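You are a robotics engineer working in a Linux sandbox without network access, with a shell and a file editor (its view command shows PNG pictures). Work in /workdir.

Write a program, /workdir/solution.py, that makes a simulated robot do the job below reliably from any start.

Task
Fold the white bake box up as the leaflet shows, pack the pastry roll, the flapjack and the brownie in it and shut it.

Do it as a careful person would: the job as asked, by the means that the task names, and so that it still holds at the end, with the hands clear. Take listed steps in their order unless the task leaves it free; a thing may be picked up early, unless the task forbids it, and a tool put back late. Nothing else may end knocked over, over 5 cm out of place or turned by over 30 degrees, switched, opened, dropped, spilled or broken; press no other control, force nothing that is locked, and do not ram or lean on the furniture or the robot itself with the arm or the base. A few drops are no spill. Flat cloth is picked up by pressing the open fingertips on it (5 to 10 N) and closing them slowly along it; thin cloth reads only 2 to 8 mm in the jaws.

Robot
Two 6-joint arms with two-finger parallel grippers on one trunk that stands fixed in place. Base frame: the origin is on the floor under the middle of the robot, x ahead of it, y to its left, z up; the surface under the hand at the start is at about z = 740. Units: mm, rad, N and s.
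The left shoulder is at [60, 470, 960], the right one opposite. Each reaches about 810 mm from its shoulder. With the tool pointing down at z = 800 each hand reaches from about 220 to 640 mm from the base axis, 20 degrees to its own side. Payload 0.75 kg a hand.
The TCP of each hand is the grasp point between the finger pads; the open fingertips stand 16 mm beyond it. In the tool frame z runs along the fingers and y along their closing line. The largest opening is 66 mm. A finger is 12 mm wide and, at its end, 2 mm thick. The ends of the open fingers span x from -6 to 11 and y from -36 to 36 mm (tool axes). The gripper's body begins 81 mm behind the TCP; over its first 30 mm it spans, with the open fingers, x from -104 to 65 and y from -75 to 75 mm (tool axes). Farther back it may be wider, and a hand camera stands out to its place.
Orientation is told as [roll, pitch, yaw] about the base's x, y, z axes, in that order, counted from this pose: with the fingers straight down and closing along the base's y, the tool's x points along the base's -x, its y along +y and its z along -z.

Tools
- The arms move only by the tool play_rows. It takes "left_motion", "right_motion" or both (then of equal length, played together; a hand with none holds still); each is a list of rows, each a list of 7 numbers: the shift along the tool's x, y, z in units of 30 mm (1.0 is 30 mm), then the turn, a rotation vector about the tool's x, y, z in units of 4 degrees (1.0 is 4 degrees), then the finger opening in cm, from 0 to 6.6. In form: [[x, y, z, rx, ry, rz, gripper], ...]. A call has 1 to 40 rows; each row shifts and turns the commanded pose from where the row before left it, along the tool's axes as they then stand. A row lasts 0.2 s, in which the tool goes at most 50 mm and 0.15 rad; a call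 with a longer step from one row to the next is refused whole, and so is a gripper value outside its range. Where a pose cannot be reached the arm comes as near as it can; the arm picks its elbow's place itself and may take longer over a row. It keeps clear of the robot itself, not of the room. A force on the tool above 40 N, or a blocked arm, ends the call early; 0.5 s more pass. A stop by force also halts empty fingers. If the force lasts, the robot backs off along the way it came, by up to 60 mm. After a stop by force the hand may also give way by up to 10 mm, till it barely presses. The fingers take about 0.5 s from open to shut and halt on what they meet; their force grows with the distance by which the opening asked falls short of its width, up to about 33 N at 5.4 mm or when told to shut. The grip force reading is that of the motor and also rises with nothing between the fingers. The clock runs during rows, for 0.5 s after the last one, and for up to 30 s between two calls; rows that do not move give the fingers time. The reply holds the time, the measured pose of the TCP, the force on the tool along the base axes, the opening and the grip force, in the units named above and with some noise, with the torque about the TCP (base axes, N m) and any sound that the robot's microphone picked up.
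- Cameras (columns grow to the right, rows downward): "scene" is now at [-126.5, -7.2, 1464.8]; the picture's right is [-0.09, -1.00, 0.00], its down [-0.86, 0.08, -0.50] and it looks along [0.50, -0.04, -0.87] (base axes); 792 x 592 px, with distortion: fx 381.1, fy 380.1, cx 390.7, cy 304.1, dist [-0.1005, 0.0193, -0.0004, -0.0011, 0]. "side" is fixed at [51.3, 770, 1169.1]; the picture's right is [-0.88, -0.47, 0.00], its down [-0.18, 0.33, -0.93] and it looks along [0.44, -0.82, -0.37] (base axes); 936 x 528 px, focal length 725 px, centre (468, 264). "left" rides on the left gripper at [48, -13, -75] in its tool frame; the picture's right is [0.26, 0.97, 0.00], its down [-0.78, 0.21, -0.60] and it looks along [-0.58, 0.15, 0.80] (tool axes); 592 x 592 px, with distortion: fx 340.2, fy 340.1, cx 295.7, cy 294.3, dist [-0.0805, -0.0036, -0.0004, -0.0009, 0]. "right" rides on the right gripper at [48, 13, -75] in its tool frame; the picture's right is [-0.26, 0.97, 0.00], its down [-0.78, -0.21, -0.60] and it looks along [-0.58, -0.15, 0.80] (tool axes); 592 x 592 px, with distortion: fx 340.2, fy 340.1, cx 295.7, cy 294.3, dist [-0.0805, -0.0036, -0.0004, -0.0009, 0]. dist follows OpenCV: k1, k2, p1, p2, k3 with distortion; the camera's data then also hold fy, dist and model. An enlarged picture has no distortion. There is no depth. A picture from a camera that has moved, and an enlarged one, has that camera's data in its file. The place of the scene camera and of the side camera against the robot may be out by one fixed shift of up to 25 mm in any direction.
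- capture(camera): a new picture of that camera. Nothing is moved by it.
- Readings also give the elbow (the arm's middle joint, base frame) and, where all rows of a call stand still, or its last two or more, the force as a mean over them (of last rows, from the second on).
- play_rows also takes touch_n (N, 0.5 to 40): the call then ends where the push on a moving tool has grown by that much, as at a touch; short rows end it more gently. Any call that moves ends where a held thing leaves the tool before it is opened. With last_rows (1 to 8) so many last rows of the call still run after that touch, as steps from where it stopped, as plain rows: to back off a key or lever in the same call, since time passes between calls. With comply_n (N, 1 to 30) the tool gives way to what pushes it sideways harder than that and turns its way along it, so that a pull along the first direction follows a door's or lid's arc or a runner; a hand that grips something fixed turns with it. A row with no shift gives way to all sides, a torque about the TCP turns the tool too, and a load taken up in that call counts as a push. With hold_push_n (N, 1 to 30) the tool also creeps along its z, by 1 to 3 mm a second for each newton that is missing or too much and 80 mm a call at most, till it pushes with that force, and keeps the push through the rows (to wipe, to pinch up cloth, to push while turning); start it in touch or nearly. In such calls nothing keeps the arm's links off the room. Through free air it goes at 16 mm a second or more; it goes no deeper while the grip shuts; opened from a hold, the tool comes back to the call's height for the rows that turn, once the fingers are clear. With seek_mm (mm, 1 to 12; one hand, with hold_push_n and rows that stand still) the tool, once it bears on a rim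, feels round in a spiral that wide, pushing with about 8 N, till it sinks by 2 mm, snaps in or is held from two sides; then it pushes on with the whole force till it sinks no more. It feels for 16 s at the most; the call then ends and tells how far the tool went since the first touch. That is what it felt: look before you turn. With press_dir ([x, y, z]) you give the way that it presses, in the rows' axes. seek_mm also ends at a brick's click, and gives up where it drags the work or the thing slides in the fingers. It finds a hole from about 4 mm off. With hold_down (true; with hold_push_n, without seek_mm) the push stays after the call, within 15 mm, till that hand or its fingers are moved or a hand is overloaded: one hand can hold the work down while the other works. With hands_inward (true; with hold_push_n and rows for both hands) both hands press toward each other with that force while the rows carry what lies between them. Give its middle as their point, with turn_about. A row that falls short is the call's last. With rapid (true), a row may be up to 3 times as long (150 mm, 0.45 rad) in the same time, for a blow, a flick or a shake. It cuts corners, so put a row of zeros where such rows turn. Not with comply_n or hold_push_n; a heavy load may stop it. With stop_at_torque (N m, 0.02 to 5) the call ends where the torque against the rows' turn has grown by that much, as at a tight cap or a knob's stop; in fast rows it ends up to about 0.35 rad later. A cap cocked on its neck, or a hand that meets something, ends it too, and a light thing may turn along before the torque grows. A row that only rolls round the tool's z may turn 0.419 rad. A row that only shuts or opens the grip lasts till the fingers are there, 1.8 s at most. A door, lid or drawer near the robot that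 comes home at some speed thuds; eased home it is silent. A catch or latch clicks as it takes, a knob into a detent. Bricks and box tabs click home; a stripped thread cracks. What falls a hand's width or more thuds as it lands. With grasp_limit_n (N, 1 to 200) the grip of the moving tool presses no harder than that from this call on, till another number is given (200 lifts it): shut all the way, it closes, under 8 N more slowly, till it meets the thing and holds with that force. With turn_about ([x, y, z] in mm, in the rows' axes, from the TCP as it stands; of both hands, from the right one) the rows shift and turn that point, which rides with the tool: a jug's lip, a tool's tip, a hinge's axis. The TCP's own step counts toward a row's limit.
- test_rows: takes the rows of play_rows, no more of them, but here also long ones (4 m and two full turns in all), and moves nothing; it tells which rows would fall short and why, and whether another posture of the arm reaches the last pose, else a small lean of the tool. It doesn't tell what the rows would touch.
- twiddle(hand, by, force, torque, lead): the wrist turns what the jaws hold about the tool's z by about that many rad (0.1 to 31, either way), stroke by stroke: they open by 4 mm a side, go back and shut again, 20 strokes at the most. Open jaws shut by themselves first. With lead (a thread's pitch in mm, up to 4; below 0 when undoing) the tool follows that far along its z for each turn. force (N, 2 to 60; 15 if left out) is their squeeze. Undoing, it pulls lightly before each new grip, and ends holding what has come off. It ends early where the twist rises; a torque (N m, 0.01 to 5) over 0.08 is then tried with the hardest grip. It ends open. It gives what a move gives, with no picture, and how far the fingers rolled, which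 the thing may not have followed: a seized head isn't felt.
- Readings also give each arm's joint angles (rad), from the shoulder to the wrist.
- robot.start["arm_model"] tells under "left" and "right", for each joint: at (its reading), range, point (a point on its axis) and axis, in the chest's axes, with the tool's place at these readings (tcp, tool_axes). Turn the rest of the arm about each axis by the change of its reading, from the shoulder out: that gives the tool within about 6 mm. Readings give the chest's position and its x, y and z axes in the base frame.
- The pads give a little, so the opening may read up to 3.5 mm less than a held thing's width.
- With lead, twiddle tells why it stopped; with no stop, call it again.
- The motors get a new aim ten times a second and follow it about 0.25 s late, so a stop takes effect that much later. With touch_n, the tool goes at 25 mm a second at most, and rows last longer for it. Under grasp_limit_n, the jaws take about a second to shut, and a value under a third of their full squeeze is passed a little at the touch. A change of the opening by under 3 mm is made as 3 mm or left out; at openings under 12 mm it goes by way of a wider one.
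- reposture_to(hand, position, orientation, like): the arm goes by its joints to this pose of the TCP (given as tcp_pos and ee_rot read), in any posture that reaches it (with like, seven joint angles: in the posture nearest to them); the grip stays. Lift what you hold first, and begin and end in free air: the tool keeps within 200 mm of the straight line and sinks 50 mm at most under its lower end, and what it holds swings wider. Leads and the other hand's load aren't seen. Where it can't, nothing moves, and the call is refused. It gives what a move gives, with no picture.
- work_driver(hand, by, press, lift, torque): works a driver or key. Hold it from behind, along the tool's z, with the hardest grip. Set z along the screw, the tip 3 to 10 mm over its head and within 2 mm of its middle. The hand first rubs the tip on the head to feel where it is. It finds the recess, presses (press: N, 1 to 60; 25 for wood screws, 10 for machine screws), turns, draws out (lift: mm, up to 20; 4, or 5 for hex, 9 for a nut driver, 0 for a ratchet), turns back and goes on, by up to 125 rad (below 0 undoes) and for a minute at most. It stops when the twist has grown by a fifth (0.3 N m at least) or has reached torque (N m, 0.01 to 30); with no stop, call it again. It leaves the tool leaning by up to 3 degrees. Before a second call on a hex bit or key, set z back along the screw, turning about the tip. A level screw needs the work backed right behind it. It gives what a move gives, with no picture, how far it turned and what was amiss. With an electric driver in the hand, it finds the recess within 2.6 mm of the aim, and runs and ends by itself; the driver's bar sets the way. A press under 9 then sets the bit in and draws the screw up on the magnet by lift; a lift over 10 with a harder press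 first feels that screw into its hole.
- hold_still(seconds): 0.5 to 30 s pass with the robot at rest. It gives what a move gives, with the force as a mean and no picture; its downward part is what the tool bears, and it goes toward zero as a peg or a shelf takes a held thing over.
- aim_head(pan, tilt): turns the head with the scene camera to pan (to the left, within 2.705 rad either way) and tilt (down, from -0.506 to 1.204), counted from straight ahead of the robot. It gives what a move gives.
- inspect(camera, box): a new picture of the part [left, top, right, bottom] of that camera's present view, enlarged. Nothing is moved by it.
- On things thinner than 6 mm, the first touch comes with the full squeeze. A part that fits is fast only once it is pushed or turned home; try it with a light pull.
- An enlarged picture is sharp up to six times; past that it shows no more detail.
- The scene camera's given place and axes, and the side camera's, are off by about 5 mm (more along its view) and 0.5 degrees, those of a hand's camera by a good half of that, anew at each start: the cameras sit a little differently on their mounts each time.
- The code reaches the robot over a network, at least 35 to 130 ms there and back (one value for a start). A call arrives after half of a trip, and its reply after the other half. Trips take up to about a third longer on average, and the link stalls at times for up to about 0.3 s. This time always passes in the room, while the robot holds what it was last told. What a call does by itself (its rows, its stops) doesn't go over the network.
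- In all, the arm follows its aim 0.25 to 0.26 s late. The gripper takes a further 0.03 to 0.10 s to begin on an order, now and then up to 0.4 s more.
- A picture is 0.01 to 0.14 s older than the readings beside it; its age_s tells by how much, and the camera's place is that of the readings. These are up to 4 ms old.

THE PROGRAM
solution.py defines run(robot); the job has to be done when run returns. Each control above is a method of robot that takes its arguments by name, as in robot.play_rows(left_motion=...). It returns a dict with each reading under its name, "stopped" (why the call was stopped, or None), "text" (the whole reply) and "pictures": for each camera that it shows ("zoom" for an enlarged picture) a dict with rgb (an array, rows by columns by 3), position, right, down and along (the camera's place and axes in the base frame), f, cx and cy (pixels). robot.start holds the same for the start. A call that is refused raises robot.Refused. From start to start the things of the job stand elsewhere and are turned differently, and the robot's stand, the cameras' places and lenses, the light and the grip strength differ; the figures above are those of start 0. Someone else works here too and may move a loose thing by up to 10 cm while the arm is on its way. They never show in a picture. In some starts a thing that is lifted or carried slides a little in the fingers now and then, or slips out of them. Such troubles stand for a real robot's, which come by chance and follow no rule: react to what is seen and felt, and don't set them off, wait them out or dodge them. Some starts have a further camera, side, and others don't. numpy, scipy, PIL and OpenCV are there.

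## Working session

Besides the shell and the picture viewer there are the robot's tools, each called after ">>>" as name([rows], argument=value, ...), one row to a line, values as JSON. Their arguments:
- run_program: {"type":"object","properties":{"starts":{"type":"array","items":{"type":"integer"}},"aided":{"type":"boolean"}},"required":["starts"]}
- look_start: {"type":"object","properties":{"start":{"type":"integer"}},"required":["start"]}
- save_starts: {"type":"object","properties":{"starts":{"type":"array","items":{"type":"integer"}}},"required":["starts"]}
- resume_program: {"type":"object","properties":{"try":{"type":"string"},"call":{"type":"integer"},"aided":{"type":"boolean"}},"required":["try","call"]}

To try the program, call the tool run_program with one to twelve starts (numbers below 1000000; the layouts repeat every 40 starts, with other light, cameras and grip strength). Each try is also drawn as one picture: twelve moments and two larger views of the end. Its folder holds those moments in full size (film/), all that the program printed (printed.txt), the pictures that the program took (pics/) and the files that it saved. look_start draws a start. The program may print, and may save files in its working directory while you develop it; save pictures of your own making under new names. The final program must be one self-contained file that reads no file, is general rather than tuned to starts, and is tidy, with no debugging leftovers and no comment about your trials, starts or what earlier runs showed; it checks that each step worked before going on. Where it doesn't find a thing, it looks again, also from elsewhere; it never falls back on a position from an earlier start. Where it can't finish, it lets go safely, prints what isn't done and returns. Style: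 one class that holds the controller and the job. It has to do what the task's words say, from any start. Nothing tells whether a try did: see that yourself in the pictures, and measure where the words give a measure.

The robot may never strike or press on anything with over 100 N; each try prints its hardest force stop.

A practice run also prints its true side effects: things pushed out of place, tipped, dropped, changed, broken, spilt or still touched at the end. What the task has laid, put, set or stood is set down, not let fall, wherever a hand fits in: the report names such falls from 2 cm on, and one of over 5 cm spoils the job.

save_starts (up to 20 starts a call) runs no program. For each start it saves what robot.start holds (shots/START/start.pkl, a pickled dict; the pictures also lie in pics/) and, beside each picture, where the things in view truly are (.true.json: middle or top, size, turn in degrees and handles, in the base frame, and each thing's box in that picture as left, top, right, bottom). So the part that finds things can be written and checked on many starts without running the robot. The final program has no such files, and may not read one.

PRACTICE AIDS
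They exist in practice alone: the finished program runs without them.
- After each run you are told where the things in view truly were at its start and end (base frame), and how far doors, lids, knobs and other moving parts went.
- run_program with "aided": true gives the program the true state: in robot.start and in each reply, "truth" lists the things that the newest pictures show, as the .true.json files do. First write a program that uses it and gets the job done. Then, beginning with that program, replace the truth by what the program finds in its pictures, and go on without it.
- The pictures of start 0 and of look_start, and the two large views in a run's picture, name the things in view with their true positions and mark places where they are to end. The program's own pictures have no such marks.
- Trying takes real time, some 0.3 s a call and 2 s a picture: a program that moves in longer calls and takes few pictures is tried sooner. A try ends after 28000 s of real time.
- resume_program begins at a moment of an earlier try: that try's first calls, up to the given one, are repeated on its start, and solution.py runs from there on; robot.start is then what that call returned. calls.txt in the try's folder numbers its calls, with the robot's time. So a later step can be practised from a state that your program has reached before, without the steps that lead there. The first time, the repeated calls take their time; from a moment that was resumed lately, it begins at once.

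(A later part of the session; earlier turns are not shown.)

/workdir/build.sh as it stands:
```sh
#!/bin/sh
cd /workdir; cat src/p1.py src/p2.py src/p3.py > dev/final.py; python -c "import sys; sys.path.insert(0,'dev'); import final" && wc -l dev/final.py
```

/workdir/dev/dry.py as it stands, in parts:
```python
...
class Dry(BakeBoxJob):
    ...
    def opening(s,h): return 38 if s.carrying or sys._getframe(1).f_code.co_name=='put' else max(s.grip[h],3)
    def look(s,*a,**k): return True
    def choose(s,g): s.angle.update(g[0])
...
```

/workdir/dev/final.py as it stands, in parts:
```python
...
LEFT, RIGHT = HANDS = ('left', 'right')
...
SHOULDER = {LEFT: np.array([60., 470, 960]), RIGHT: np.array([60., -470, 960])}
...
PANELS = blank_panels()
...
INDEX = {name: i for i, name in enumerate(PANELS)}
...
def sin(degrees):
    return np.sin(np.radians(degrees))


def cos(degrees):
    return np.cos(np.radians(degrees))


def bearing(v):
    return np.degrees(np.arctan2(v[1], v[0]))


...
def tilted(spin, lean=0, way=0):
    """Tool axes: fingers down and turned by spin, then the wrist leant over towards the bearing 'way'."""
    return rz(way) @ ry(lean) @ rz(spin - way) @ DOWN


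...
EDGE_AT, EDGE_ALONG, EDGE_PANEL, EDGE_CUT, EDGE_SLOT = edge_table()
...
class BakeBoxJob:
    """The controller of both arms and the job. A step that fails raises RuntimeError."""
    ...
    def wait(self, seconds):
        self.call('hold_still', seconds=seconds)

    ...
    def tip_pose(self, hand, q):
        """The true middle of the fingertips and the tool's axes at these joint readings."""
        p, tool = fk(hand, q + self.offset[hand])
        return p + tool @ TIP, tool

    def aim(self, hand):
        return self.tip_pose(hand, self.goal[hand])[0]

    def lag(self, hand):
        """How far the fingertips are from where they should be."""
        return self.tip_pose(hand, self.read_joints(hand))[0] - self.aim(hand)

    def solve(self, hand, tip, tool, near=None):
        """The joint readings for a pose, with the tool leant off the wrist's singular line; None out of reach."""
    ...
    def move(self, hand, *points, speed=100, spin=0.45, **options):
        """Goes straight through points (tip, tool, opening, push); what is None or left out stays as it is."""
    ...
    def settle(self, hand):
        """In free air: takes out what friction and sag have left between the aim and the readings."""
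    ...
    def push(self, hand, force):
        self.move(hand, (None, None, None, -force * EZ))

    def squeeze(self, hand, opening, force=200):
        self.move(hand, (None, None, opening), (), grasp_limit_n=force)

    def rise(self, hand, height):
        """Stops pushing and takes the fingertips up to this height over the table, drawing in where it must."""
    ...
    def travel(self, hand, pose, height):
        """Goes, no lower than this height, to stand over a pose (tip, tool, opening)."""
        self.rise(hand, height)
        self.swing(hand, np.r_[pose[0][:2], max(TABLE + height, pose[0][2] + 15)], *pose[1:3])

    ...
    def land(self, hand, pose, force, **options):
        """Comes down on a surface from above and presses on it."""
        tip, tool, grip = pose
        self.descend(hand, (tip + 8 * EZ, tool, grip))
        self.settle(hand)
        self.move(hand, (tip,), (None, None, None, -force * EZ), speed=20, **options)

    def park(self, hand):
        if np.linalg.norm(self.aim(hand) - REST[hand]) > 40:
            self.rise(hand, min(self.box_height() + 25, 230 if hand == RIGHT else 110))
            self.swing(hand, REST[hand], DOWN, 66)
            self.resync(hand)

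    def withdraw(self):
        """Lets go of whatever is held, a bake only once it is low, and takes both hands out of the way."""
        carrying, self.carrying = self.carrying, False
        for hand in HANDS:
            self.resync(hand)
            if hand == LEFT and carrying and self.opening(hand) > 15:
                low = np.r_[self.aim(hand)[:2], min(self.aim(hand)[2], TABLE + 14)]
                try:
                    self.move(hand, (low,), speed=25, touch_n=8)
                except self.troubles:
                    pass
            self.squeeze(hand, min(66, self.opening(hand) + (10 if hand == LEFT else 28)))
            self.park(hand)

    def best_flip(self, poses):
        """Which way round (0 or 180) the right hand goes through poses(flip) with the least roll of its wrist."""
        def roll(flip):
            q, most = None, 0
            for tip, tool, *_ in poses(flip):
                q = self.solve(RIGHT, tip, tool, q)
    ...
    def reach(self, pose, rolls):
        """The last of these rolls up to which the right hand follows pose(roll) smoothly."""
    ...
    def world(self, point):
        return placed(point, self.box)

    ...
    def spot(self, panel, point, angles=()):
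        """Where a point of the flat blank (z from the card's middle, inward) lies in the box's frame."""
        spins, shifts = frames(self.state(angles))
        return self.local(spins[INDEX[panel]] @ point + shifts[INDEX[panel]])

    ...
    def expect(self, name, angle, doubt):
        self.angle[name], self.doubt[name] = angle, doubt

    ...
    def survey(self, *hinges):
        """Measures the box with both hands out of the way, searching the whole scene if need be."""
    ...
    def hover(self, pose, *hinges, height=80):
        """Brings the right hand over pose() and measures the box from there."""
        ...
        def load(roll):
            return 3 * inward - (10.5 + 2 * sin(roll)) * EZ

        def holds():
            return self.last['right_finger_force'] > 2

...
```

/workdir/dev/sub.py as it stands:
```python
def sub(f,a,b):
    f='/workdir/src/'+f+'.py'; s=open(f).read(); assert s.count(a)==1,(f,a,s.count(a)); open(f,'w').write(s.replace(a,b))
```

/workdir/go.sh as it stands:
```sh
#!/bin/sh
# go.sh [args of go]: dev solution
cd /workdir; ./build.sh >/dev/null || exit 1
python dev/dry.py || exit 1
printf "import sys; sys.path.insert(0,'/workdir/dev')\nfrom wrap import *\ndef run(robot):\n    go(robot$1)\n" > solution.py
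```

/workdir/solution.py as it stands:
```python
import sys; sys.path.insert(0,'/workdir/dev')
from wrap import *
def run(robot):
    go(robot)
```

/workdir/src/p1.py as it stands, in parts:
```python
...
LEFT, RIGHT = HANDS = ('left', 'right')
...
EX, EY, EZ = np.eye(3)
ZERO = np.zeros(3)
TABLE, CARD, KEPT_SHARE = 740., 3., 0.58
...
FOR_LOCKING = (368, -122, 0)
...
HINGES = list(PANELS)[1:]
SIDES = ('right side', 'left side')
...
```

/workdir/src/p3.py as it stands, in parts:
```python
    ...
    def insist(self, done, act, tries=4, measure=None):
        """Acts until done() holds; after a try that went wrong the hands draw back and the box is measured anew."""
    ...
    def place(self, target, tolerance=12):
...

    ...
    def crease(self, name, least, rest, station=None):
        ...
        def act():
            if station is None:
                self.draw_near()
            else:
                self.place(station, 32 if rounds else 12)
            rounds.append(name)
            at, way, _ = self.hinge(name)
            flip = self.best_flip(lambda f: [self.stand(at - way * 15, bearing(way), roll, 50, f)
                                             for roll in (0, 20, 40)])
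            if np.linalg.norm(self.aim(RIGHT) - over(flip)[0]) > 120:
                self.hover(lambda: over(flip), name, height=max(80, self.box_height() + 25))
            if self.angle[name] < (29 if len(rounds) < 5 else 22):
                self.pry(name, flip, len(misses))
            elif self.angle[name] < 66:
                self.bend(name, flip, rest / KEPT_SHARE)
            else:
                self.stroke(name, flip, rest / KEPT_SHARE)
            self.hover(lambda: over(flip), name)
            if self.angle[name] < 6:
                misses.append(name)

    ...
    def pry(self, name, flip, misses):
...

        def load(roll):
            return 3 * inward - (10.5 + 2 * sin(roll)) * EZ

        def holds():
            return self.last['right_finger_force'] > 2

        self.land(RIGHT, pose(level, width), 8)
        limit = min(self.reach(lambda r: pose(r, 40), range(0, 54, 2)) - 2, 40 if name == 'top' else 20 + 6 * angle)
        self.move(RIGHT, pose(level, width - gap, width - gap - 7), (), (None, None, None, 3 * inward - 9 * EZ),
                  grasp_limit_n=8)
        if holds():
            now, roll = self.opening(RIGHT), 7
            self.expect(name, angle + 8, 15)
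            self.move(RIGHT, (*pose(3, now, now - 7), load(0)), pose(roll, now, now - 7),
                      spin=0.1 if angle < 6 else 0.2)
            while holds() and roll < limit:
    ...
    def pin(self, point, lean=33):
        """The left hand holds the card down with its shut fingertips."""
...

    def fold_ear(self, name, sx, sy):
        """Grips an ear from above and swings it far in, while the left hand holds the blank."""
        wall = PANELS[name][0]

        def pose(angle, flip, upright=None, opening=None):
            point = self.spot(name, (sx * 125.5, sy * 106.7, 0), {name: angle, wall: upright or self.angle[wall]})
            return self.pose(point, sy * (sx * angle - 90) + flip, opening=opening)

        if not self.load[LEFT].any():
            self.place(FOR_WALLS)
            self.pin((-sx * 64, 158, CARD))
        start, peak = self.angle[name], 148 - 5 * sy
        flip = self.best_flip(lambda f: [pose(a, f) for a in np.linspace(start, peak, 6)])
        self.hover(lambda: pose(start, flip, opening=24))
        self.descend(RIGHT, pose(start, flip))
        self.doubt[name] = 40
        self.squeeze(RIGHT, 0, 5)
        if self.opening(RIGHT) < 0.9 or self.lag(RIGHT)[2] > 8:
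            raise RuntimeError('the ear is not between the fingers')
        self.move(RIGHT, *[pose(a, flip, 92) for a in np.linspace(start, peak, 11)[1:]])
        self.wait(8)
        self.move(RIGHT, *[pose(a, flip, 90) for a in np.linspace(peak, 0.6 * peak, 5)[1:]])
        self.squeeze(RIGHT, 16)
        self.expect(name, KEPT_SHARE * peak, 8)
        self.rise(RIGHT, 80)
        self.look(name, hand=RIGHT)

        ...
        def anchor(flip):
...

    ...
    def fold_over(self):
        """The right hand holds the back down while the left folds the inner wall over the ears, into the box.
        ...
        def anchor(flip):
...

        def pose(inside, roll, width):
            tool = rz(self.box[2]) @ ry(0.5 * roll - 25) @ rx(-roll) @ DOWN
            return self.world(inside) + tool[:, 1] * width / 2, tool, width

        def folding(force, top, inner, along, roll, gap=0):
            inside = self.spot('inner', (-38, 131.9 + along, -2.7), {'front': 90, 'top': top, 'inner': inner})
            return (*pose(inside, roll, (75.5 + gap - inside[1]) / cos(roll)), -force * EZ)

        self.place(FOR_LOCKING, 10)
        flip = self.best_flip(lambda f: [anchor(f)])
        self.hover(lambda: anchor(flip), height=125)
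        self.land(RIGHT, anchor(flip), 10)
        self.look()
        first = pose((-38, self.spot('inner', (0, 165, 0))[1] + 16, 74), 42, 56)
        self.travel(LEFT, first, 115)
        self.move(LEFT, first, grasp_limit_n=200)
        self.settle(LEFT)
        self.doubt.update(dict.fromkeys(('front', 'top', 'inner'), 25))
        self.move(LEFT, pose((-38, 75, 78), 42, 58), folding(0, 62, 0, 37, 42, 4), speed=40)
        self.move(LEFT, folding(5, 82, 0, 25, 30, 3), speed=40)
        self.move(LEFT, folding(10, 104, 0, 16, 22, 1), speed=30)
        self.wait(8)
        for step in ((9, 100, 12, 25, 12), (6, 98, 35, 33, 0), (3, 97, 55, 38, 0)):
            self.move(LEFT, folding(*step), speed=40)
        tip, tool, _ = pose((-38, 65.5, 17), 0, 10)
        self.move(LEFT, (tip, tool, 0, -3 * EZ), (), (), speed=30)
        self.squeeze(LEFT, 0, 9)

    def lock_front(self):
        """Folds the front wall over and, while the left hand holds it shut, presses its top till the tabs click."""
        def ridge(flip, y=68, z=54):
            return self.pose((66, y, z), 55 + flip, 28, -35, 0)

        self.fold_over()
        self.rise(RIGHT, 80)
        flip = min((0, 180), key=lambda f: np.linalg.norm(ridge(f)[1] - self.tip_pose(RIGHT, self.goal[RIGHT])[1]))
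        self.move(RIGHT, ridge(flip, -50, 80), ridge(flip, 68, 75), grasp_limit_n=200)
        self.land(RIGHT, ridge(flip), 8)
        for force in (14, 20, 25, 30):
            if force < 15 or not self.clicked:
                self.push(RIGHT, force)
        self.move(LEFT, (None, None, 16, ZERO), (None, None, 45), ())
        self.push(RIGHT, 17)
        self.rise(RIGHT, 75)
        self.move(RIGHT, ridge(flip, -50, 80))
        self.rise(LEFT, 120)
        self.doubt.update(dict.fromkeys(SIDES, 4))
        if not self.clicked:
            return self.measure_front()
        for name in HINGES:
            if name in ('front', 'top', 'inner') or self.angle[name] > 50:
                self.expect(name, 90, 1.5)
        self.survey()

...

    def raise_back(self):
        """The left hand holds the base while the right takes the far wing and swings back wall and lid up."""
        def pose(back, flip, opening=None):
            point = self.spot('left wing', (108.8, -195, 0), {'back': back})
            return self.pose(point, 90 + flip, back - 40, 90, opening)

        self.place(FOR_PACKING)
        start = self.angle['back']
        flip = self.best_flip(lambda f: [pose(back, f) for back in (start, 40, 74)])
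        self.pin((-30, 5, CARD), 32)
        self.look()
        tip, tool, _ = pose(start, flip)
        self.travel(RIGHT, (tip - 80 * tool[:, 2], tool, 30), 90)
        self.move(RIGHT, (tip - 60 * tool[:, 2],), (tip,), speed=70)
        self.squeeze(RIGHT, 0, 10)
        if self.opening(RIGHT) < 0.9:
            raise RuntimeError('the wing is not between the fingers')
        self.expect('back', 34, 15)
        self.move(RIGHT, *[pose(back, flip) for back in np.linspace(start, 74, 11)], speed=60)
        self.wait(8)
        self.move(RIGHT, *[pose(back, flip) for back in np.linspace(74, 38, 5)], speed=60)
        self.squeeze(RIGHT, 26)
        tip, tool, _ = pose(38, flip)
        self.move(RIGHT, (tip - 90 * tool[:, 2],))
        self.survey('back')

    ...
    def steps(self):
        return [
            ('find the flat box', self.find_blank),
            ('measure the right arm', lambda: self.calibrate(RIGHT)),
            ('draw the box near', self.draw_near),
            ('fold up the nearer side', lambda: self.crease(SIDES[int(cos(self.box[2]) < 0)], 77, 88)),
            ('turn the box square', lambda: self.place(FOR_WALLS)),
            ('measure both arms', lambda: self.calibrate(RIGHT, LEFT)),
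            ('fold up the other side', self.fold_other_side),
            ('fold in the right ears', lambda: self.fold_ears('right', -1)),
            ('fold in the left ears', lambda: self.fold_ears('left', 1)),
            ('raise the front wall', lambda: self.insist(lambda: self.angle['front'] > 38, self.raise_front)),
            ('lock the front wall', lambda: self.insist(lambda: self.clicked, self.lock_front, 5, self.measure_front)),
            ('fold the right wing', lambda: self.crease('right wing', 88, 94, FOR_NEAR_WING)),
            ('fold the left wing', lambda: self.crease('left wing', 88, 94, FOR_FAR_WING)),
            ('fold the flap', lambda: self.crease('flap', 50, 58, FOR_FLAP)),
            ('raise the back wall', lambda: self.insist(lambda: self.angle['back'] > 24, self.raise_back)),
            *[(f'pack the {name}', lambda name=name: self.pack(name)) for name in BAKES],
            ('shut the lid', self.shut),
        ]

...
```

```bash
cd /workdir; ./lg 080_start54 600 700 v | grep -v 'swing<\|park\|rise<\|carry_box' | cut -c1-130; grep -h 'calib\|off \[' runs/080_start45/log.txt runs/080_start54/log.txt | cut -c1-120; for s in 40 41 46 47 48 49 50 51 52 53 54; do echo -n "$s: "; grep -h 'look \(RW\|LW\|fl\|RS\|LS\) ' runs/080_start$s/log.txt | awk '{for(i=1;i<=NF;i++){ if($i=="look") n=$(i+1)}; s=""; for(i=5;i<=NF;i++) if (index($i,n)==1) s=$i; if (s!="") printf "%s ", s}'; echo; done
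```

```text
[607] look .94/.94: to(90) in(90)
[611] look LW r .94/.94/.94:
[612] ~descend<land: | r 106,-210,10 lag 2,2,2 w62 g0
[616] ~land<pry: | r 106,-210,2 lag -1,-1,-1 w62 g0
[617] ~pry: | r 102,-210,2 lag -1,-1,-0 w56 g7
[618] ~pry: LW12 | r 103,-210,6 lag -4,-1,-1 w55 g5
[619] ~pry: LW0 | r 100,-210,13 lag -6,-1,-2 w46 g0
[620] ~pry: | r 98,-210,7 lag -3,-1,-1 w43 g1
[621] ~pry: | r 106,-210,9 lag -3,0,-1 w62 g1
[622] ~squeeze<pry: | r 106,-210,9 lag -2,0,-1 w62 g0
[623] ~pry: | r 106,-210,3 lag 0,1,0 w62 g0
[627] look LW r .94/.94/.94:
[627] * try (crease)
[628] ~descend<land: | r 106,-210,10 lag -0,0,-0 w62 g0
[629] ~land<pry: | r 106,-210,2 lag -2,-1,-1 w62 g0
[630] ~pry: | r 102,-210,2 lag -3,-1,-1 w58 g6
[631] ~pry: LW11 | r 104,-210,7 lag -5,-1,-1 w57 g9
[632] ~pry: LW2 | r 101,-210,13 lag -7,-2,-2 w48 g0
[633] ~pry: | r 99,-210,8 lag -4,-1,-1 w45 g1
[634] ~pry: | r 106,-210,9 lag -3,0,-1 w62 g0
[635] ~squeeze<pry: | r 106,-210,9 lag -2,0,-0 w62 g1
[636] ~pry: | r 106,-210,3 lag -0,1,0 w62 g0
[640] look LW r .94/.94/.94: LW2(6)
[640] * try (crease)
[641] ~descend<land: | r 106,-210,9 lag -0,-0,0 w61 g0
[642] ~land<pry: | r 106,-210,1 lag -1,-1,-0 w61 g0
[643] ~pry: | r 102,-210,2 lag -2,-1,-0 w52 g4
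[644] ~pry: LW13 | r 101,-210,6 lag -4,-2,-1 w50 g8
[645] ~pry: LW31 | r 97,-210,12 lag -3,-3,-0 w48 g7
[646] ~pry: LW46 | r 93,-210,17 lag -1,-3,-1 w44 g5
[647] ~pry: LW54 | r 89,-210,19 lag -0,-4,-0 w39 g6
[649] ~pry: LW29 | r 93,-210,11 lag 0,-2,1 w38 g6
[650] ~pry: LW26 | r 103,-210,16 lag -1,-1,1 w61 g0
[651] ~squeeze<pry: | r 103,-210,16 lag -0,-1,0 w61 g0
[652] ~pry: | r 106,-210,3 lag -0,1,1 w61 g0
[656] look LW r .93/.93/.93: to93(90) LW26(28)
[656] * try (crease)
[657] ~descend<land: | r 104,-210,9 lag -1,-1,1 w57 g0
[659] ~land<pry: | r 104,-210,1 lag 1,-0,-0 w56 g0
[660] ~pry: LW28 | r 100,-210,2 lag -2,-1,-1 w44 g4
[661] ~pry: LW50 | r 97,-210,6 lag -4,-2,-1 w37 g0
[662] ~pry: LW53 | r 94,-210,4 lag -2,-2,-1 w33 g4
[663] ~pry: LW29 | r 104,-210,5 lag -3,-0,-1 w58 g2
[664] ~squeeze<pry: | r 104,-210,5 lag -3,-0,-1 w58 g2
[665] ~pry: | r 104,-210,3 lag -0,-0,-0 w57 g0
[669] look LW r .93/.93/.93: to(90) LW29
[669] * try (crease)
[670] ~descend<bend: | r 107,-210,13 lag 1,0,1 w53 g0
[671] ~bend: LW33 | r 91,-210,15 lag 3,1,4 w7 g23
[673] ~bend: LW36 | r 87,-210,16 lag 4,1,6 w8 g25
[674] STOP stopped in row 4 (right hand): the held thing left the tool; the commanded pose is now the measured one
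[679] ~bend: LW20 | r 82,-210,15 lag 3,-0,1 w0 g0
[680] ~bend: LW14 | r 76,-210,11 lag 2,-1,0 w0 g0
[682] ~bend: LW20 | r 87,-210,16 lag -1,0,-1 w0 g0
[683] ~squeeze<bend: | r 87,-210,16 lag -0,1,-0 w25 g0
[687] look LW r .85/.85/.94: to93(90) LW22(25)
[687] * try (crease)
[687] * try (place)
[691] look r .92/.92: in86(90)
[700] look .94/.94: to(90) in(90)
[12]   calib s252 fingers []
[15]     ~swing<calibrate: box 401,-108,-20 err -4,-7,-0.1 | r -63,-62,190 lag 1,5,1 w66 g0
[20]     ~swing<calibrate: box 401,-108,-20 err -4,-7,-0.1 | r -73,-65,130 lag -1,-2,-1 w66 g0
[25]     ~swing<calibrate: box 401,-108,-20 err -4,-7,-0.1 | r -28,-70,140 lag 0,0,-1 w66 g0
[30]     ~swing<calibrate: box 401,-108,-20 err -4,-7,-0.1 | r -69,11,120 lag 1,2,2 w66 g0
[33]     ~swing<calibrate: box 401,-108,-20 err -4,-7,-0.1 | r -40,-11,150 lag 0,-0,1 w66 g0
[36]     ~swing<calibrate: box 401,-108,-20 err -4,-7,-0.1 | r -84,-6,100 lag 1,1,1 w66 g0
[43]   calib s253 r205 r129 r124 r108 r147 r121 fingers [56]
[43]    right off [-0.6, -0.2, 0.5, 2.1, -1.5, -0.9] cam [2.1, 0.6, 0.3]
[140]     ~swing<calibrate: box 384,-238,-1 err 3,5,0.6 | r -60,-40,190 lag 0,-2,-1 w66 g0
[143]     ~swing<calibrate: box 384,-238,-1 err 3,5,0.6 | r -70,-40,130 lag 1,0,4 w66 g0
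[147]     ~swing<calibrate: box 384,-238,-1 err 3,5,0.6 | r -30,-60,140 lag -0,-1,-1 w66 g0
[151]     ~swing<calibrate: box 384,-238,-1 err 3,5,0.6 | r -40,30,120 lag 1,1,-0 w66 g0
[156]     ~swing<calibrate: box 384,-238,-1 err 3,5,0.6 | r -20,-0,150 lag 1,0,1 w66 g0
[159]     ~swing<calibrate: box 384,-238,-1 err 3,5,0.6 | r -60,20,100 lag -0,-0,0 w66 g0
[169]     ~swing<calibrate: box 384,-238,-1 err 2,5,0.6 | l 19,250,160 lag 1,-2,1 w66 g0
[174]     ~swing<calibrate: box 384,-238,-1 err 3,5,0.6 | l 49,150,150 lag 2,1,3 w66 g0
[180]     ~swing<calibrate: box 384,-238,-1 err 2,5,0.6 | l -112,269,190 lag -0,-1,1 w66 g0
[186]     ~swing<calibrate: box 384,-238,-1 err 2,5,0.6 | l -61,210,90 lag -1,1,-1 w66 g0
[192]     ~swing<calibrate: box 384,-238,-1 err 3,5,0.6 | l 9,140,90 lag 0,0,1 w66 g0
[194]     ~swing<calibrate: box 384,-238,-1 err 2,5,0.6 | l -111,79,130 lag -0,1,-2 w66 g0
[200]   calib s209 r160 r110 r96 r99 r141 r86 l180 l92 l202 l87 l113 l124 fingers [56, 56]
[200]    right off [-1.8, -0.0, 0.3, 2.2, -1.3, -1.1] cam [2.1, 0.7, 0.5]
[200]    left off [-1.2, 0.2, -0.4, 4.3, -2.5, 3.4] cam [2.5, 0.1, 1.6]
[11]   calib s267 fingers []
[14]     ~swing<calibrate: box 412,-156,-13 err 5,-2,0.1 | r -63,-54,190 lag 3,2,-1 w66 g0
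[19]     ~swing<calibrate: box 412,-156,-13 err 5,-2,0.1 | r -73,-56,130 lag 1,1,1 w66 g0
[23]     ~swing<calibrate: box 412,-156,-13 err 5,-2,0.1 | r -29,-67,140 lag -0,-0,-2 w66 g0
[27]     ~swing<calibrate: box 412,-156,-13 err 5,-2,0.1 | r -59,19,120 lag 1,1,0 w66 g0
[30]     ~swing<calibrate: box 412,-156,-13 err 5,-2,0.1 | r -33,-6,150 lag -1,0,-0 w66 g0
[33]     ~swing<calibrate: box 412,-156,-13 err 5,-2,0.1 | r -76,5,100 lag 0,1,1 w66 g0
[38]   calib s269 r185 r106 r117 r97 r137 r112 fingers [56]
[38]    right off [-0.3, -0.2, 0.3, 2.9, 0.6, -0.5] cam [-0.7, 1.9, -0.0]
[121]     ~swing<calibrate: box 393,-238,0 err -8,5,0.1 | r -60,-40,190 lag 1,-1,-0 w66 g0
[126]     ~swing<calibrate: box 393,-238,0 err -8,5,0.1 | r -70,-40,130 lag 0,-0,1 w66 g0
[131]     ~swing<calibrate: box 393,-238,0 err -8,5,0.1 | r -30,-60,140 lag -1,-0,-1 w66 g0
[137]     ~swing<calibrate: box 393,-238,0 err -8,5,0.1 | r -40,30,120 lag -1,-1,0 w66 g0
[140]     ~swing<calibrate: box 393,-238,0 err -8,5,0.1 | r -20,0,150 lag -1,1,0 w66 g0
[146]     ~swing<calibrate: box 393,-238,0 err -8,5,0.1 | r -60,20,100 lag 0,-0,-0 w66 g0
[156]     ~swing<calibrate: box 393,-238,0 err -8,5,0.1 | l 21,250,160 lag -0,-1,1 w66 g0
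[159]     ~swing<calibrate: box 393,-238,0 err -8,5,0.1 | l 50,150,150 lag -2,-1,-1 w66 g0
[165]     ~swing<calibrate: box 393,-238,0 err -8,5,0.1 | l -109,270,190 lag 0,-3,4 w66 g0
[171]     ~swing<calibrate: box 393,-238,0 err -8,5,0.1 | l -60,210,90 lag -1,1,-2 w66 g0
[176]     ~swing<calibrate: box 393,-238,0 err -8,5,0.1 | l 10,140,90 lag -1,1,0 w66 g0
[179]     ~swing<calibrate: box 393,-238,0 err -8,5,0.1 | l -110,80,130 lag 0,1,-2 w66 g0
[188]   calib s207 r158 r105 r99 r102 r143 r84 l120 l150 l185 l108 l105 l121 fingers [56, 56]
[188]    right off [-0.9, -0.3, 0.5, 2.8, 0.5, -0.7] cam [-0.8, 1.9, 0.1]
[188]    left off [0.6, 0.0, -0.3, -1.3, 1.5, 2.2] cam [-0.2, 2.9, 1.3]
40: RS12 RS38 RS83 LS3 LS17 LS39 LS85 RW10 RW40 RW85 RW96 LW16 LW44 LW86 LW97 fl13(11) fl42 fl57 
41: RS11 RS39 RS83 LS10 LS29 LS52 LS80 RW13 RW42 RW85 RW96 LW19 LW42 LW86 LW97 fl13 fl39 fl58 
46: RS12 RS38 RS83 LS9 LS27 LS30(29) LS47 LS47 LS83 RW10 RW39 RW85 RW92 LW13 LW37 LW47 LW86 LW91 fl14 fl42 fl57 
47: RS12 RS37 RS84 LS12 LS38 LS84 RW8(6) RW38 RW85 RW94 LW12(13) LW37 LW87 LW96 fl2 fl23 fl53 
48: RS11 RS36 RS83 LS11 LS28 LS56 LS83 RW3 RW23 RW50 RW84 RW92 LW16 LW39 LW65 LW84 LW96 fl13 fl41 fl46 fl57 
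49: RS11 RS37 RS45 RS82 LS10 LS26(24) LS30 LS40 LS86 RW4 RW23 RW52 RW85 RW91 LW5(10) LW32 LW28 LW36 LW42 LW86 LW96 fl6(8) fl35 fl39 fl46 fl58 
50: RS12 RS40 RS81 LS9 LS28 LS30 LS42 LS41 LS58 LS80 RW2 RW18 RW44 RW84 RW94 LW15 LW43 LW85 LW97 fl12 fl39(41) fl58 
51: RS11 RS37 RS84 LS11 LS32 LS55 LS83 RW3 RW23 RW57 RW84 RW94 LW15 LW41 LW86 LW94 fl13(11) fl41(43) fl57 
52: RS11 RS38 RS83 LS11 LS39 LS85 RW11 RW41 RW85 RW94 LW18 LW44 LW87 LW97 fl13 fl41 fl57 
53: RS11 RS36 RS83 LS12 LS35 LS85 RW3 RW21 RW47 RW86 RW94 LW16 LW34 LW63 LW84 LW94 fl14 fl41 fl56 
54: RS11 RS36 RS83 LS9 LS28 LS31 LS42 LS84 RW13 RW43 RW85 RW91 LW2(6) LW26(28) LW29 LW22(25) 
```

```bash
cd /workdir; for s in 40 41 45 46 47 48 49 50 51 52 53 54; do echo -n "$s: "; for c in $(grep 'squeeze<fold_ear' runs/080_start$s/log.txt | grep -v 'w1[0-9]' | sed 's/^\[\([0-9]*\)\].*/\1/'); do awk -v c=$c '$1==c{gsub(/[],]/,"",$11); printf "%s ", $11}' runs/080_start$s/trace.txt; done; echo; done; sed -n 110,215p src/p1.py | grep -n 'def tilted' -A8
```

```text
40: -0.581 2.055 2.255 -1.255 
41: -0.569 2.081 2.264 -1.255 
45: -0.573 
46: -0.585 2.05 2.251 -1.281 
47: -0.616 2.049 2.219 -1.296 
48: -0.548 2.06 2.251 -1.278 
49: -0.57 2.083 2.288 -1.267 
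50: -0.588 2.029 2.227 -1.312 
51: -0.653 2.021 2.194 -1.312 
52: -0.662 1.974 2.17 -1.354 
53: -0.626 2.017 2.189 -1.323 
54: -0.573 2.077 2.262 -1.26 
28:def tilted(spin, lean=0, way=0):
29-    """Tool axes: fingers down and turned by spin, then the wrist leant over towards the bearing 'way'."""
30-    return rz(way) @ ry(lean) @ rz(spin - way) @ DOWN
31-
32-
33-def chain(hand, q):
34-    """The TCP, the tool's axes, and a point and the axis of each joint."""
35-    s, base, a = SIDE[hand], SHOULDER[hand], np.degrees(q)
36-    heading = rz(s * a[0])
```

```bash
cd /workdir; cat > /tmp/clear.py <<'E'
import sys; sys.path.insert(0,'/workdir/dev')
from final import *
from scipy.spatial import cKDTree
class R: 
    Refused=RuntimeError
import pickle,glob
start=pickle.load(open(sorted(glob.glob('shots/*/start.pkl'))[0],'rb'))
r=R(); r.start=start
j=BakeBoxJob(r)
j.angle.update({'right side':84,'left side':84})
g=np.array([(x,y,z) for x in np.linspace(-108,61,18) for y in np.linspace(-75,75,16) for z in(-97,-112,-127) if abs(y)<=75-abs(x+10)*0.45+12])
cyl=np.array([(45*cos(a)-4,45*sin(a),z) for a in range(0,360,20) for z in np.linspace(-127,-260,10)])
H=np.vstack([g,cyl])
def pts(p): return p[0]+H@p[1].T
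for side,sx in(('right',-1),('left',1)):
  for px,py,lean,dw in((64,158,33,0),(76,164,33,0),(76,164,37,0),(76,164,33,-20),(76,164,33,20),(76,164,37,-25),(76,164,37,25)):
    tip=j.world((-sx*px,py,3)); way=bearing(SHOULDER[LEFT]-tip)+dw
    L=(tip,tilted(way+180,lean,way)); T=cKDTree(pts(L)); q=j.solve(LEFT,*L)
    out=[]
    for name,sy in((f'{side} front ear',1),(f'{side} back ear',-1)):
        wall=PANELS[name][0]
        def pose(angle,flip):
            point=j.spot(name,(sx*125.5,sy*106.7,0),{name:angle,wall:90})
            return j.pose(point,sy*(sx*angle-90)+flip)
        peak=148-5*sy
        flip=j.best_flip(lambda f:[pose(a,f) for a in np.linspace(0,peak,6)])
        out.append([int(T.query(pts(pose(a,flip)))[0].min()) for a in np.linspace(0,peak,7)])
    P=pts(L)
    print(side,px,py,lean,dw,out,'reach',None if q is None else int(np.linalg.norm(tip-216*L[1][:,2]-SHOULDER[LEFT])),'low',int(P[:,2].min()-740),'minx',int(P[P[:,2]<840][:,0].min()))
E
python /tmp/clear.py
```

```text
right 64 158 33 0 [[9, 1, 1, 3, 5, 23, 39], [173, 160, 152, 133, 107, 75, 75]] reach 557 low 51 minx 339
right 76 164 33 0 [[16, 4, 2, 1, 12, 33, 51], [183, 170, 162, 143, 115, 85, 86]] reach 559 low 51 minx 349
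right 76 164 37 0 [[15, 4, 1, 3, 15, 37, 53], [187, 174, 166, 147, 122, 89, 89]] reach 548 low 43 minx 346
right 76 164 33 -20 [[28, 4, 3, 1, 16, 40, 59], [185, 174, 164, 145, 118, 87, 89]] reach 568 low 51 minx 373
right 76 164 33 20 [[3, 1, 2, 2, 3, 18, 33], [172, 157, 152, 134, 109, 77, 71]] reach 568 low 51 minx 335
right 76 164 37 -25 [[34, 6, 2, 3, 23, 46, 66], [194, 182, 173, 154, 128, 96, 97]] reach 563 low 43 minx 375
right 76 164 37 25 [[2, 2, 1, 1, 4, 16, 30], [170, 154, 150, 133, 109, 76, 68]] reach 563 low 43 minx 329
left 64 158 33 0 [[39, 18, 29, 26, 24, 39, 52], [156, 164, 164, 152, 133, 125, 139]] reach 491 low 51 minx 223
left 76 164 33 0 [[52, 31, 41, 38, 33, 52, 65], [166, 175, 174, 162, 143, 136, 149]] reach 481 low 51 minx 213
left 76 164 37 0 [[60, 38, 50, 45, 43, 61, 73], [176, 185, 184, 172, 153, 145, 159]] reach 469 low 43 minx 209
left 76 164 33 -20 [[49, 29, 38, 36, 29, 49, 62], [159, 169, 165, 153, 134, 129, 140]] reach 490 low 51 minx 232
left 76 164 33 20 [[56, 36, 50, 42, 42, 61, 73], [170, 178, 171, 158, 136, 143, 141]] reach 490 low 51 minx 189
left 76 164 37 -25 [[50, 32, 43, 38, 35, 54, 67], [166, 176, 172, 160, 141, 137, 147]] reach 485 low 43 minx 238
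left 76 164 37 25 [[68, 49, 61, 52, 53, 73, 85], [177, 185, 178, 165, 143, 151, 149]] reach 485 low 43 minx 182
```

```bash
cd /workdir; python - <<'E'
s=open('/tmp/clear.py').read()
s=s.replace("for px,py,lean,dw in((64,158,33,0),(76,164,33,0),(76,164,37,0),(76,164,33,-20),(76,164,33,20),(76,164,37,-25),(76,164,37,25)):","for px,py,lean,dw,sp in itertools.product((72,),(162,),(33,38),(-25,0),(90,120,150,180,210,240,270)):")
s=s.replace("tilted(way+180,lean,way)","tilted(way+sp,lean,way)").replace("print(side,px,py,lean,dw,out,","print(side,lean,dw,sp,[min(o) for o in out],None if q is None else round(q[5],1),")
open('/tmp/clear2.py','w').write(s)
E
python /tmp/clear2.py
```

```text
right 33 -25 90 [1, 92] -2.4 reach 572 low 43 minx 336
right 33 -25 120 [1, 76] -1.8 reach 572 low 41 minx 346
right 33 -25 150 [1, 76] -1.3 reach 572 low 40 minx 370
right 33 -25 180 [1, 85] -0.8 reach 572 low 51 minx 374
right 33 -25 210 [2, 106] -0.3 reach 572 low 40 minx 367
right 33 -25 240 [6, 111] 0.3 reach 572 low 41 minx 375
right 33 -25 270 [2, 106] 0.8 reach 572 low 43 minx 379
right 33 0 90 [1, 57] -1.6 reach 559 low 43 minx 316
right 33 0 120 [0, 60] -1.0 reach 559 low 41 minx 340
right 33 0 150 [0, 57] -0.5 reach 559 low 40 minx 349
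right 33 0 180 [3, 81] -0.0 reach 559 low 51 minx 346
right 33 0 210 [1, 93] 0.5 reach 559 low 40 minx 345
right 33 0 240 [2, 90] 1.0 reach 559 low 41 minx 361
right 33 0 270 [1, 87] 1.6 reach 559 low 43 minx 344
right 38 -25 90 [2, 100] -2.5 reach 559 low 33 minx 335
right 38 -25 120 [2, 84] -2.0 reach 559 low 31 minx 344
right 38 -25 150 [2, 85] -1.5 reach 559 low 29 minx 366
right 38 -25 180 [1, 94] -0.9 reach 559 low 41 minx 371
right 38 -25 210 [6, 115] -0.4 reach 559 low 29 minx 365
right 38 -25 240 [10, 119] 0.1 reach 559 low 31 minx 374
right 38 -25 270 [6, 114] 0.6 reach 559 low 33 minx 377
right 38 0 90 [2, 63] -1.6 reach 544 low 33 minx 312
right 38 0 120 [1, 64] -1.0 reach 544 low 31 minx 334
right 38 0 150 [0, 62] -0.5 reach 544 low 29 minx 345
right 38 0 180 [1, 87] -0.0 reach 544 low 41 minx 342
right 38 0 210 [2, 97] 0.5 reach 544 low 29 minx 340
right 38 0 240 [2, 96] 1.0 reach 544 low 31 minx 358
right 38 0 270 [2, 92] 1.6 reach 544 low 33 minx 340
left 33 -25 90 [36, 150] -2.6 reach 498 low 43 minx 209
left 33 -25 120 [41, 152] -2.1 reach 498 low 41 minx 206
left 33 -25 150 [37, 146] -1.6 reach 498 low 40 minx 232
left 33 -25 180 [23, 125] -1.1 reach 498 low 51 minx 242
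left 33 -25 210 [8, 123] -0.5 reach 498 low 40 minx 239
left 33 -25 240 [8, 120] -0.0 reach 498 low 41 minx 237
left 33 -25 270 [23, 143] 0.5 reach 498 low 43 minx 256
left 33 0 90 [57, 164] -1.5 reach 484 low 43 minx 178
left 33 0 120 [56, 160] -1.0 reach 484 low 41 minx 201
left 33 0 150 [47, 140] -0.5 reach 484 low 40 minx 213
left 33 0 180 [27, 132] 0.0 reach 484 low 51 minx 216
left 33 0 210 [27, 131] 0.5 reach 484 low 40 minx 208
left 33 0 240 [27, 148] 1.0 reach 484 low 41 minx 227
left 33 0 270 [49, 160] 1.5 reach 484 low 43 minx 213
left 38 -25 90 [42, 159] -3.0 reach 486 low 33 minx 209
left 38 -25 120 [49, 161] -2.4 reach 486 low 31 minx 206
left 38 -25 150 [45, 155] -1.9 reach 486 low 29 minx 232
left 38 -25 180 [30, 134] -1.3 reach 486 low 41 minx 242
left 38 -25 210 [11, 133] -0.8 reach 486 low 29 minx 239
left 38 -25 240 [13, 131] -0.3 reach 486 low 31 minx 237
left 38 -25 270 [33, 152] 0.2 reach 486 low 33 minx 256
left 38 0 90 [66, 174] -1.5 reach 470 low 33 minx 175
left 38 0 120 [65, 171] -1.0 reach 470 low 31 minx 194
left 38 0 150 [56, 152] -0.5 reach 470 low 29 minx 208
left 38 0 180 [35, 144] 0.0 reach 470 low 41 minx 212
left 38 0 210 [37, 144] 0.5 reach 470 low 29 minx 205
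left 38 0 240 [38, 159] 1.0 reach 470 low 31 minx 222
left 38 0 270 [58, 171] 1.5 reach 470 low 33 minx 210
```

```bash
cd /workdir; python - <<'E'
s=open('/tmp/clear.py').read()
s=s.replace("for px,py,lean,dw in((64,158,33,0),(76,164,33,0),(76,164,37,0),(76,164,33,-20),(76,164,33,20),(76,164,37,-25),(76,164,37,25)):","for px,py,lean,dw,pitch in itertools.product((72,),(160,),(33,),(0,),(0,-15,15,-22,22)):")
s=s.replace("return j.pose(point,sy*(sx*angle-90)+flip)","t,R,_=j.pose(point,sy*(sx*angle-90)+flip); return t,R@ry(pitch)")
s=s.replace("out.append([int(T.query(pts(pose(a,flip)))[0].min()) for a in np.linspace(0,peak,7)])","""qs=[j.solve(RIGHT,*pose(a,flip)) for a in np.linspace(0,peak,7)]
        out.append((flip,min(int(T.query(pts(pose(a,flip)))[0].min()) for a in np.linspace(0,peak,15)),None if any(q is None for q in qs) else (np.round([min(q[4] for q in qs),max(abs(q[5]) for q in qs),max(q[1] for q in qs)],2).tolist(),int(max(np.linalg.norm(pose(a,flip)[0]-216*pose(a,flip)[1][:,2]-SHOULDER[RIGHT]) for a in np.linspace(0,peak,7))))))""")
s=s.replace("print(side,px,py,lean,dw,out,","print(side,pitch,out);(")
open('/tmp/clear3.py','w').write(s)
E
python /tmp/clear3.py
```

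```text
right 0 [(180, 0, ([0.75, 1.73, 0.52], 424)), (180, 78, ([0.56, 2.05, 0.3], 327))]
right -15 [(180, 12, ([0.46, 2.1, 0.46], 394)), (180, 110, ([0.28, 2.46, 0.25], 302))]
right 15 [(180, 0, ([0.75, 1.29, 0.68], 479)), (180, 49, ([0.49, 1.35, 0.44], 382))]
right -22 [(180, 27, ([0.28, 2.23, 0.49], 402)), (180, 126, ([0.16, 2.57, 0.31], 317))]
right 22 [(180, 0, ([0.8, 1.11, 0.77], 503)), (180, 37, ([0.53, 1.02, 0.52], 406))]
left 0 [(0, 24, ([1.0, 2.25, 0.85], 543)), (0, 129, ([0.84, 1.54, 0.58], 451))]
left -15 [(0, 3, ([0.59, 2.36, 1.03], 579)), (0, 102, ([0.45, 1.86, 0.6], 453))]
left 15 [(0, 46, ([0.9, 2.0, 0.88], 540)), (0, 137, ([0.96, 1.23, 0.67], 472))]
left -22 [(0, 3, ([0.4, 2.36, 1.15], 597)), (0, 91, ([0.26, 2.0, 0.62], 456))]
left 22 [(0, 56, ([0.82, 1.83, 1.0], 565)), (0, 131, ([1.01, 1.1, 0.75], 497))]
```

```bash
cd /workdir; cp -r src src_080; python - <<'E'
import sys; sys.path.insert(0,'dev')
from sub import sub
# ears
sub('p3',"""            return self.pose(point, sy * (sx * angle - 90) + flip, opening=opening)
""","""            to_hinge = sy * (sx * angle - 90)
            return self.pose(point, to_hinge + flip, 20 * (sy > 0), to_hinge, opening)
""")
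sub('p3','self.pin((-sx * 64, 158, CARD))','self.pin((-sx * 72, 160, CARD))')
sub('p3','"""Grips an ear from above and swings it far in, while the left hand holds the blank."""','"""Grips an ear from above, leaning clear of the left hand that holds the blank, and swings it far in."""')
# creasing
sub('p3',"if self.angle[name] < (29 if len(rounds) < 5 else 22):","if self.angle[name] < (36 if len(rounds) < 4 else 47):")
sub('p3',"return 3 * inward - (10.5 + 2 * sin(roll)) * EZ","return 3 * inward - (10.5 + 2 * sin(roll) + 5 * (name == 'top')) * EZ")
sub('p3',"""            return self.last['right_finger_force'] > 2
""","""            return angle > 16 or self.last['right_finger_force'] > 2
""")
sub('p3',"limit = min(self.reach(lambda r: pose(r, 40), range(0, 54, 2)) - 2, 40 if name == 'top' else 20 + 6 * angle)",
 "limit = min(self.reach(lambda r: pose(r, 40), range(0, 54, 2)) - 2, 40 if name == 'top' else 20 + 6 * angle,\n                    74 - angle)")
# withdraw
sub('p2',"""            self.squeeze(hand, min(66, self.opening(hand) + (10 if hand == LEFT else 28)))
            self.park(hand)
""","""            self.squeeze(hand, min(66, self.opening(hand) + (10 if hand == LEFT else 28)))
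        try:
            self.park(RIGHT)
        except self.troubles:
            pass
        self.park(LEFT)
        self.park(RIGHT)
""")
s=open('src/p3.py').read()
a=s.index("        self.place(FOR_LOCKING, 10)"); b=s.index("    def raise_back(self):")
new='''        self.place(FOR_LOCKING, 10)
        flip = self.best_flip(lambda f: [anchor(f)])
        self.hover(lambda: anchor(flip), height=125)
        self.land(RIGHT, anchor(flip), 10)
        self.look()
        drop = 10 * (self.angle['top'] > 38)
        first = pose((-38, self.spot('inner', (0, 165, 0))[1] + 16, 74 - drop), 42, 56)
        self.travel(LEFT, first, 115)
        self.move(LEFT, first, grasp_limit_n=200)
        self.settle(LEFT)
        self.doubt.update(dict.fromkeys(('front', 'top', 'inner'), 25))
        self.move(LEFT, pose((-38, 75, 78 - drop), 42, 58), folding(0, 62 + 1.6 * drop, 0, 37, 42, 4), speed=40)
        for step in ((5, 82, 0, 25, 30, 3), (10, 104, 0, 16, 22, 1)):
            self.move(LEFT, folding(*step), speed=35)
            if self.lag(LEFT)[2] > 8:
                raise RuntimeError('the finger is caught on top of the wall')
        self.wait(6)
        for step in ((9, 100, 12, 25, 12), (6, 98, 35, 33, 0), (3, 97, 55, 38, 0)):
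            self.move(LEFT, folding(*step), speed=40)
        tip, tool, _ = pose((-38, 65.5, 12), 0, 10)
        for force in (2, 7, 12):
            self.move(LEFT, (tip, tool, 0, -force * EZ), (), (), speed=30)
            if self.opening(LEFT) < 12:
                self.push(LEFT, 2)
                return self.squeeze(LEFT, 0, 9)
            self.squeeze(LEFT, 26)
        raise RuntimeError('the inner wall does not swing home')

    def bear_down(self, pose, forces, enough):
        """Presses ever harder on the front wall's narrow top with the right hand. False if the fingers slip off it."""
        def on_top():
            return self.aim(RIGHT)[2] + self.lag(RIGHT)[2] > pose[0][2] - 8

        self.land(RIGHT, pose, 6)
        try:
            for force in forces:
                if on_top() and not enough():
                    self.push(RIGHT, force)
        except RuntimeError as trouble:
            print(f'pressing no harder, as {trouble}')
        stayed = on_top()
        self.rise(RIGHT, 72)
        return stayed

    def lock_front(self):
        """Folds the front wall over and, while the left hand holds it shut, presses its top till the tabs click."""
        def ridge(flip, y=72, z=54):
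            return self.pose((66, y, z), 55 + flip, 28, -35, 0)

        if self.angle['front'] > 80 and self.seat_front() and self.clicked:
            return
        self.fold_over()
        self.rise(RIGHT, 80)
        flip = min((0, 180), key=lambda f: np.linalg.norm(ridge(f)[1] - self.tip_pose(RIGHT, self.goal[RIGHT])[1]))
        self.move(RIGHT, ridge(flip, -50, 80), ridge(flip, 72, 75), grasp_limit_n=200)
        for y in (72, 67, 77):
            if not self.clicked:
                self.bear_down(ridge(flip, y), (11, 14, 17, 20, 23), lambda: self.clicked)
        self.move(RIGHT, ridge(flip, -50, 80))
        self.move(LEFT, (None, None, 16, ZERO), (None, None, 45), ())
        self.rise(LEFT, 120)
        self.doubt.update(dict.fromkeys(SIDES, 4))
        self.measure_front()

    def measure_front(self):
        if self.clicked:
            for name in HINGES:
                if name in ('front', 'top', 'inner') or self.angle[name] > 50:
                    self.expect(name, 90, 1.5)
        else:
            self.survey()
            self.choose([dict(front=90, top=80, inner=100)] + [
                dict(front=front, top=top, inner=inner) for front in (50, 60, 70)
                for top, inner in ((20, 0), (40, 5), (55, 15), (58, 50), (46, 65), (25, 70))])
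        self.survey()

    def seat_front(self):
        """Presses the middle of the locked wall's top, so that the tabs go right home. False if it is missed."""
        def ridge(flip, y=69.5):
            return self.pose((0, y, 54), 90 + flip, opening=0)

        flip = self.best_flip(lambda f: [ridge(f)])
        self.hover(lambda: ridge(flip))
        return any(self.bear_down(ridge(flip, y), (11, 14, 16), lambda: False) for y in (69.5, 75, 64))

'''
open('src/p3.py','w').write(s[:a]+new+s[b:])
sub('p3',"""            ('lock the front wall', lambda: self.insist(lambda: self.clicked, self.lock_front, 5, self.measure_front)),
""","""            ('lock the front wall', self.fold_front),
""")
sub('p3',"""    def raise_back(self):""","""    def fold_front(self):
        self.insist(lambda: self.clicked, self.lock_front, 6, self.measure_front)
        self.measure_front()
        seated = []
        self.insist(lambda: any(seated), lambda: seated.append(self.seat_front()))

    def raise_back(self):""")
sub('p3',"""        self.doubt.update(dict.fromkeys(SIDES, 4))
        self.measure_front()
""","""        self.doubt.update(dict.fromkeys(SIDES, 4))
        if not self.clicked:
            self.measure_front()
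""")
E
grep -n "good = outline" -B3 -A3 src/p1.py; cat dev/dry.py | head -60
```

```text
395-    outline = (~bright[k] | (breadth < 2)) & EDGE_CUT & bright[behind] & (np.abs(rim) + breadth > 2)
396-    outline &= (depth - 1) * distance > 12
397-    ends = (EDGE_CUT & (rim > 1.2) & (outward[:, 2] > -0.5)) | ((behind < 0) & (bright[k] | (outward[:, 2] > 0.5)))
398:    good = outline | (white[k] & (breadth > 2) & (ends | EDGE_SLOT | ((k == INDEX['lid']) & (up[k] > 0.9) & (face < 0))))
399-    good &= (1 - first_hit(spins, shifts, cam[0], points - 3 * outward, k)[0]) * distance < 1
400-    good &= in_view(pic, cam, points)
401-    face, across = np.where(outline & (rim > 0), -face, face), np.where(outline[:, None], -across, across)
"""Runs every step without a robot, to catch slips of the pen and poses out of reach."""
import sys,traceback; sys.path.insert(0,'/workdir/dev')
from final import *
import final
class Dry(BakeBoxJob):
    def __init__(s,box):
        s.offset={h:np.zeros(6) for h in HANDS}
        q={h:s.solve(h,REST[h],DOWN) for h in HANDS}; s.q=q
        class R: start={'right_finger_force':5,'left_finger_force':5,'time':0}; Refused=KeyError
        super().__init__(R); s.box=np.array(box,float); s.troubles=(RuntimeError,); s.n=0; s.inbox=set()
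        s.bakes={'pastry roll':np.array([545.,222,-106]),'flapjack':np.array([474.,248,-115]),'brownie':np.array([401.,275,-102])}
    def read_joints(s,h): return s.goal[h] if hasattr(s,'goal') else s.q[h]
    def call(s,name,**a): s.n+=1; return dict(stopped=None,text='')
    def opening(s,h): return 38 if s.carrying or sys._getframe(1).f_code.co_name=='put' else max(s.grip[h],3)
    def look(s,*a,**k): return True
    def choose(s,g): s.angle.update(g[0])
    def find_blank(s): pass
    def calibrate(s,*h): pass
    def colour_view(s,*a): return None
    def find_bakes(s,n): pass
    def put(s,n): super().put(n); s.bakes[n]=np.array([*s.world((BAKES[n][5],-6,0))[:2],s.box[2]-90])
    def fold_over(s): s.clicked=True; super().fold_over()
    def press_lid(s): super().press_lid()
final.fit_bake=lambda v,n,p,s:(p,2,0)
final.print=lambda t: None if t.startswith('done') else print(t)
for box in ((388,-37,4),(444,-196,-156)):
    j=Dry(box); j.work(); print('dry',box,j.n,'calls')
```

```bash
cd /workdir; python - <<'E'
import sys; sys.path.insert(0,'dev')
from sub import sub
sub('p3',"""40 if name == 'top' else 20 + 6 * angle,
                    74 - angle)""","40 if name == 'top' else 20 + 6 * angle)")
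sub('p3',"""            while holds() and roll < limit:
""","""            while holds() and roll < limit and self.opening(RIGHT) > gap + length * cos(80 - roll):
""")
sub('p3',"self.expect(name, max(angle, 0.55 * (angle + 1.2 * roll) - 2), 12)","self.expect(name, max(angle + 15 * (angle > 16), 0.55 * (angle + 1.2 * roll) - 2), 12)")
sub('p1',"""    good = outline | (white[k] & (breadth > 2) & (ends | EDGE_SLOT | ((k == INDEX['lid']) & (up[k] > 0.9) & (face < 0))))
""","""    shut_lid = (k == INDEX['lid']) & (up[k] > 0.9) & (face < 0)
    good = outline | (white[k] & (breadth > 2) & (ends | EDGE_SLOT | shut_lid))
""")
E
sed -i 's/def fold_over(s): s.clicked=True; super().fold_over()/def bear_down(s,*a): r=super().bear_down(*a); s.clicked=True; return r/' dev/dry.py
./go.sh ",until=13"; awk 'length>120' dev/final.py; cat solution.py
```

```text
dry (388, -37, 4) 636 calls
dry (444, -196, -156) 665 calls
import sys; sys.path.insert(0,'/workdir/dev')
from wrap import *
def run(robot):
    go(robot,until=13)
```

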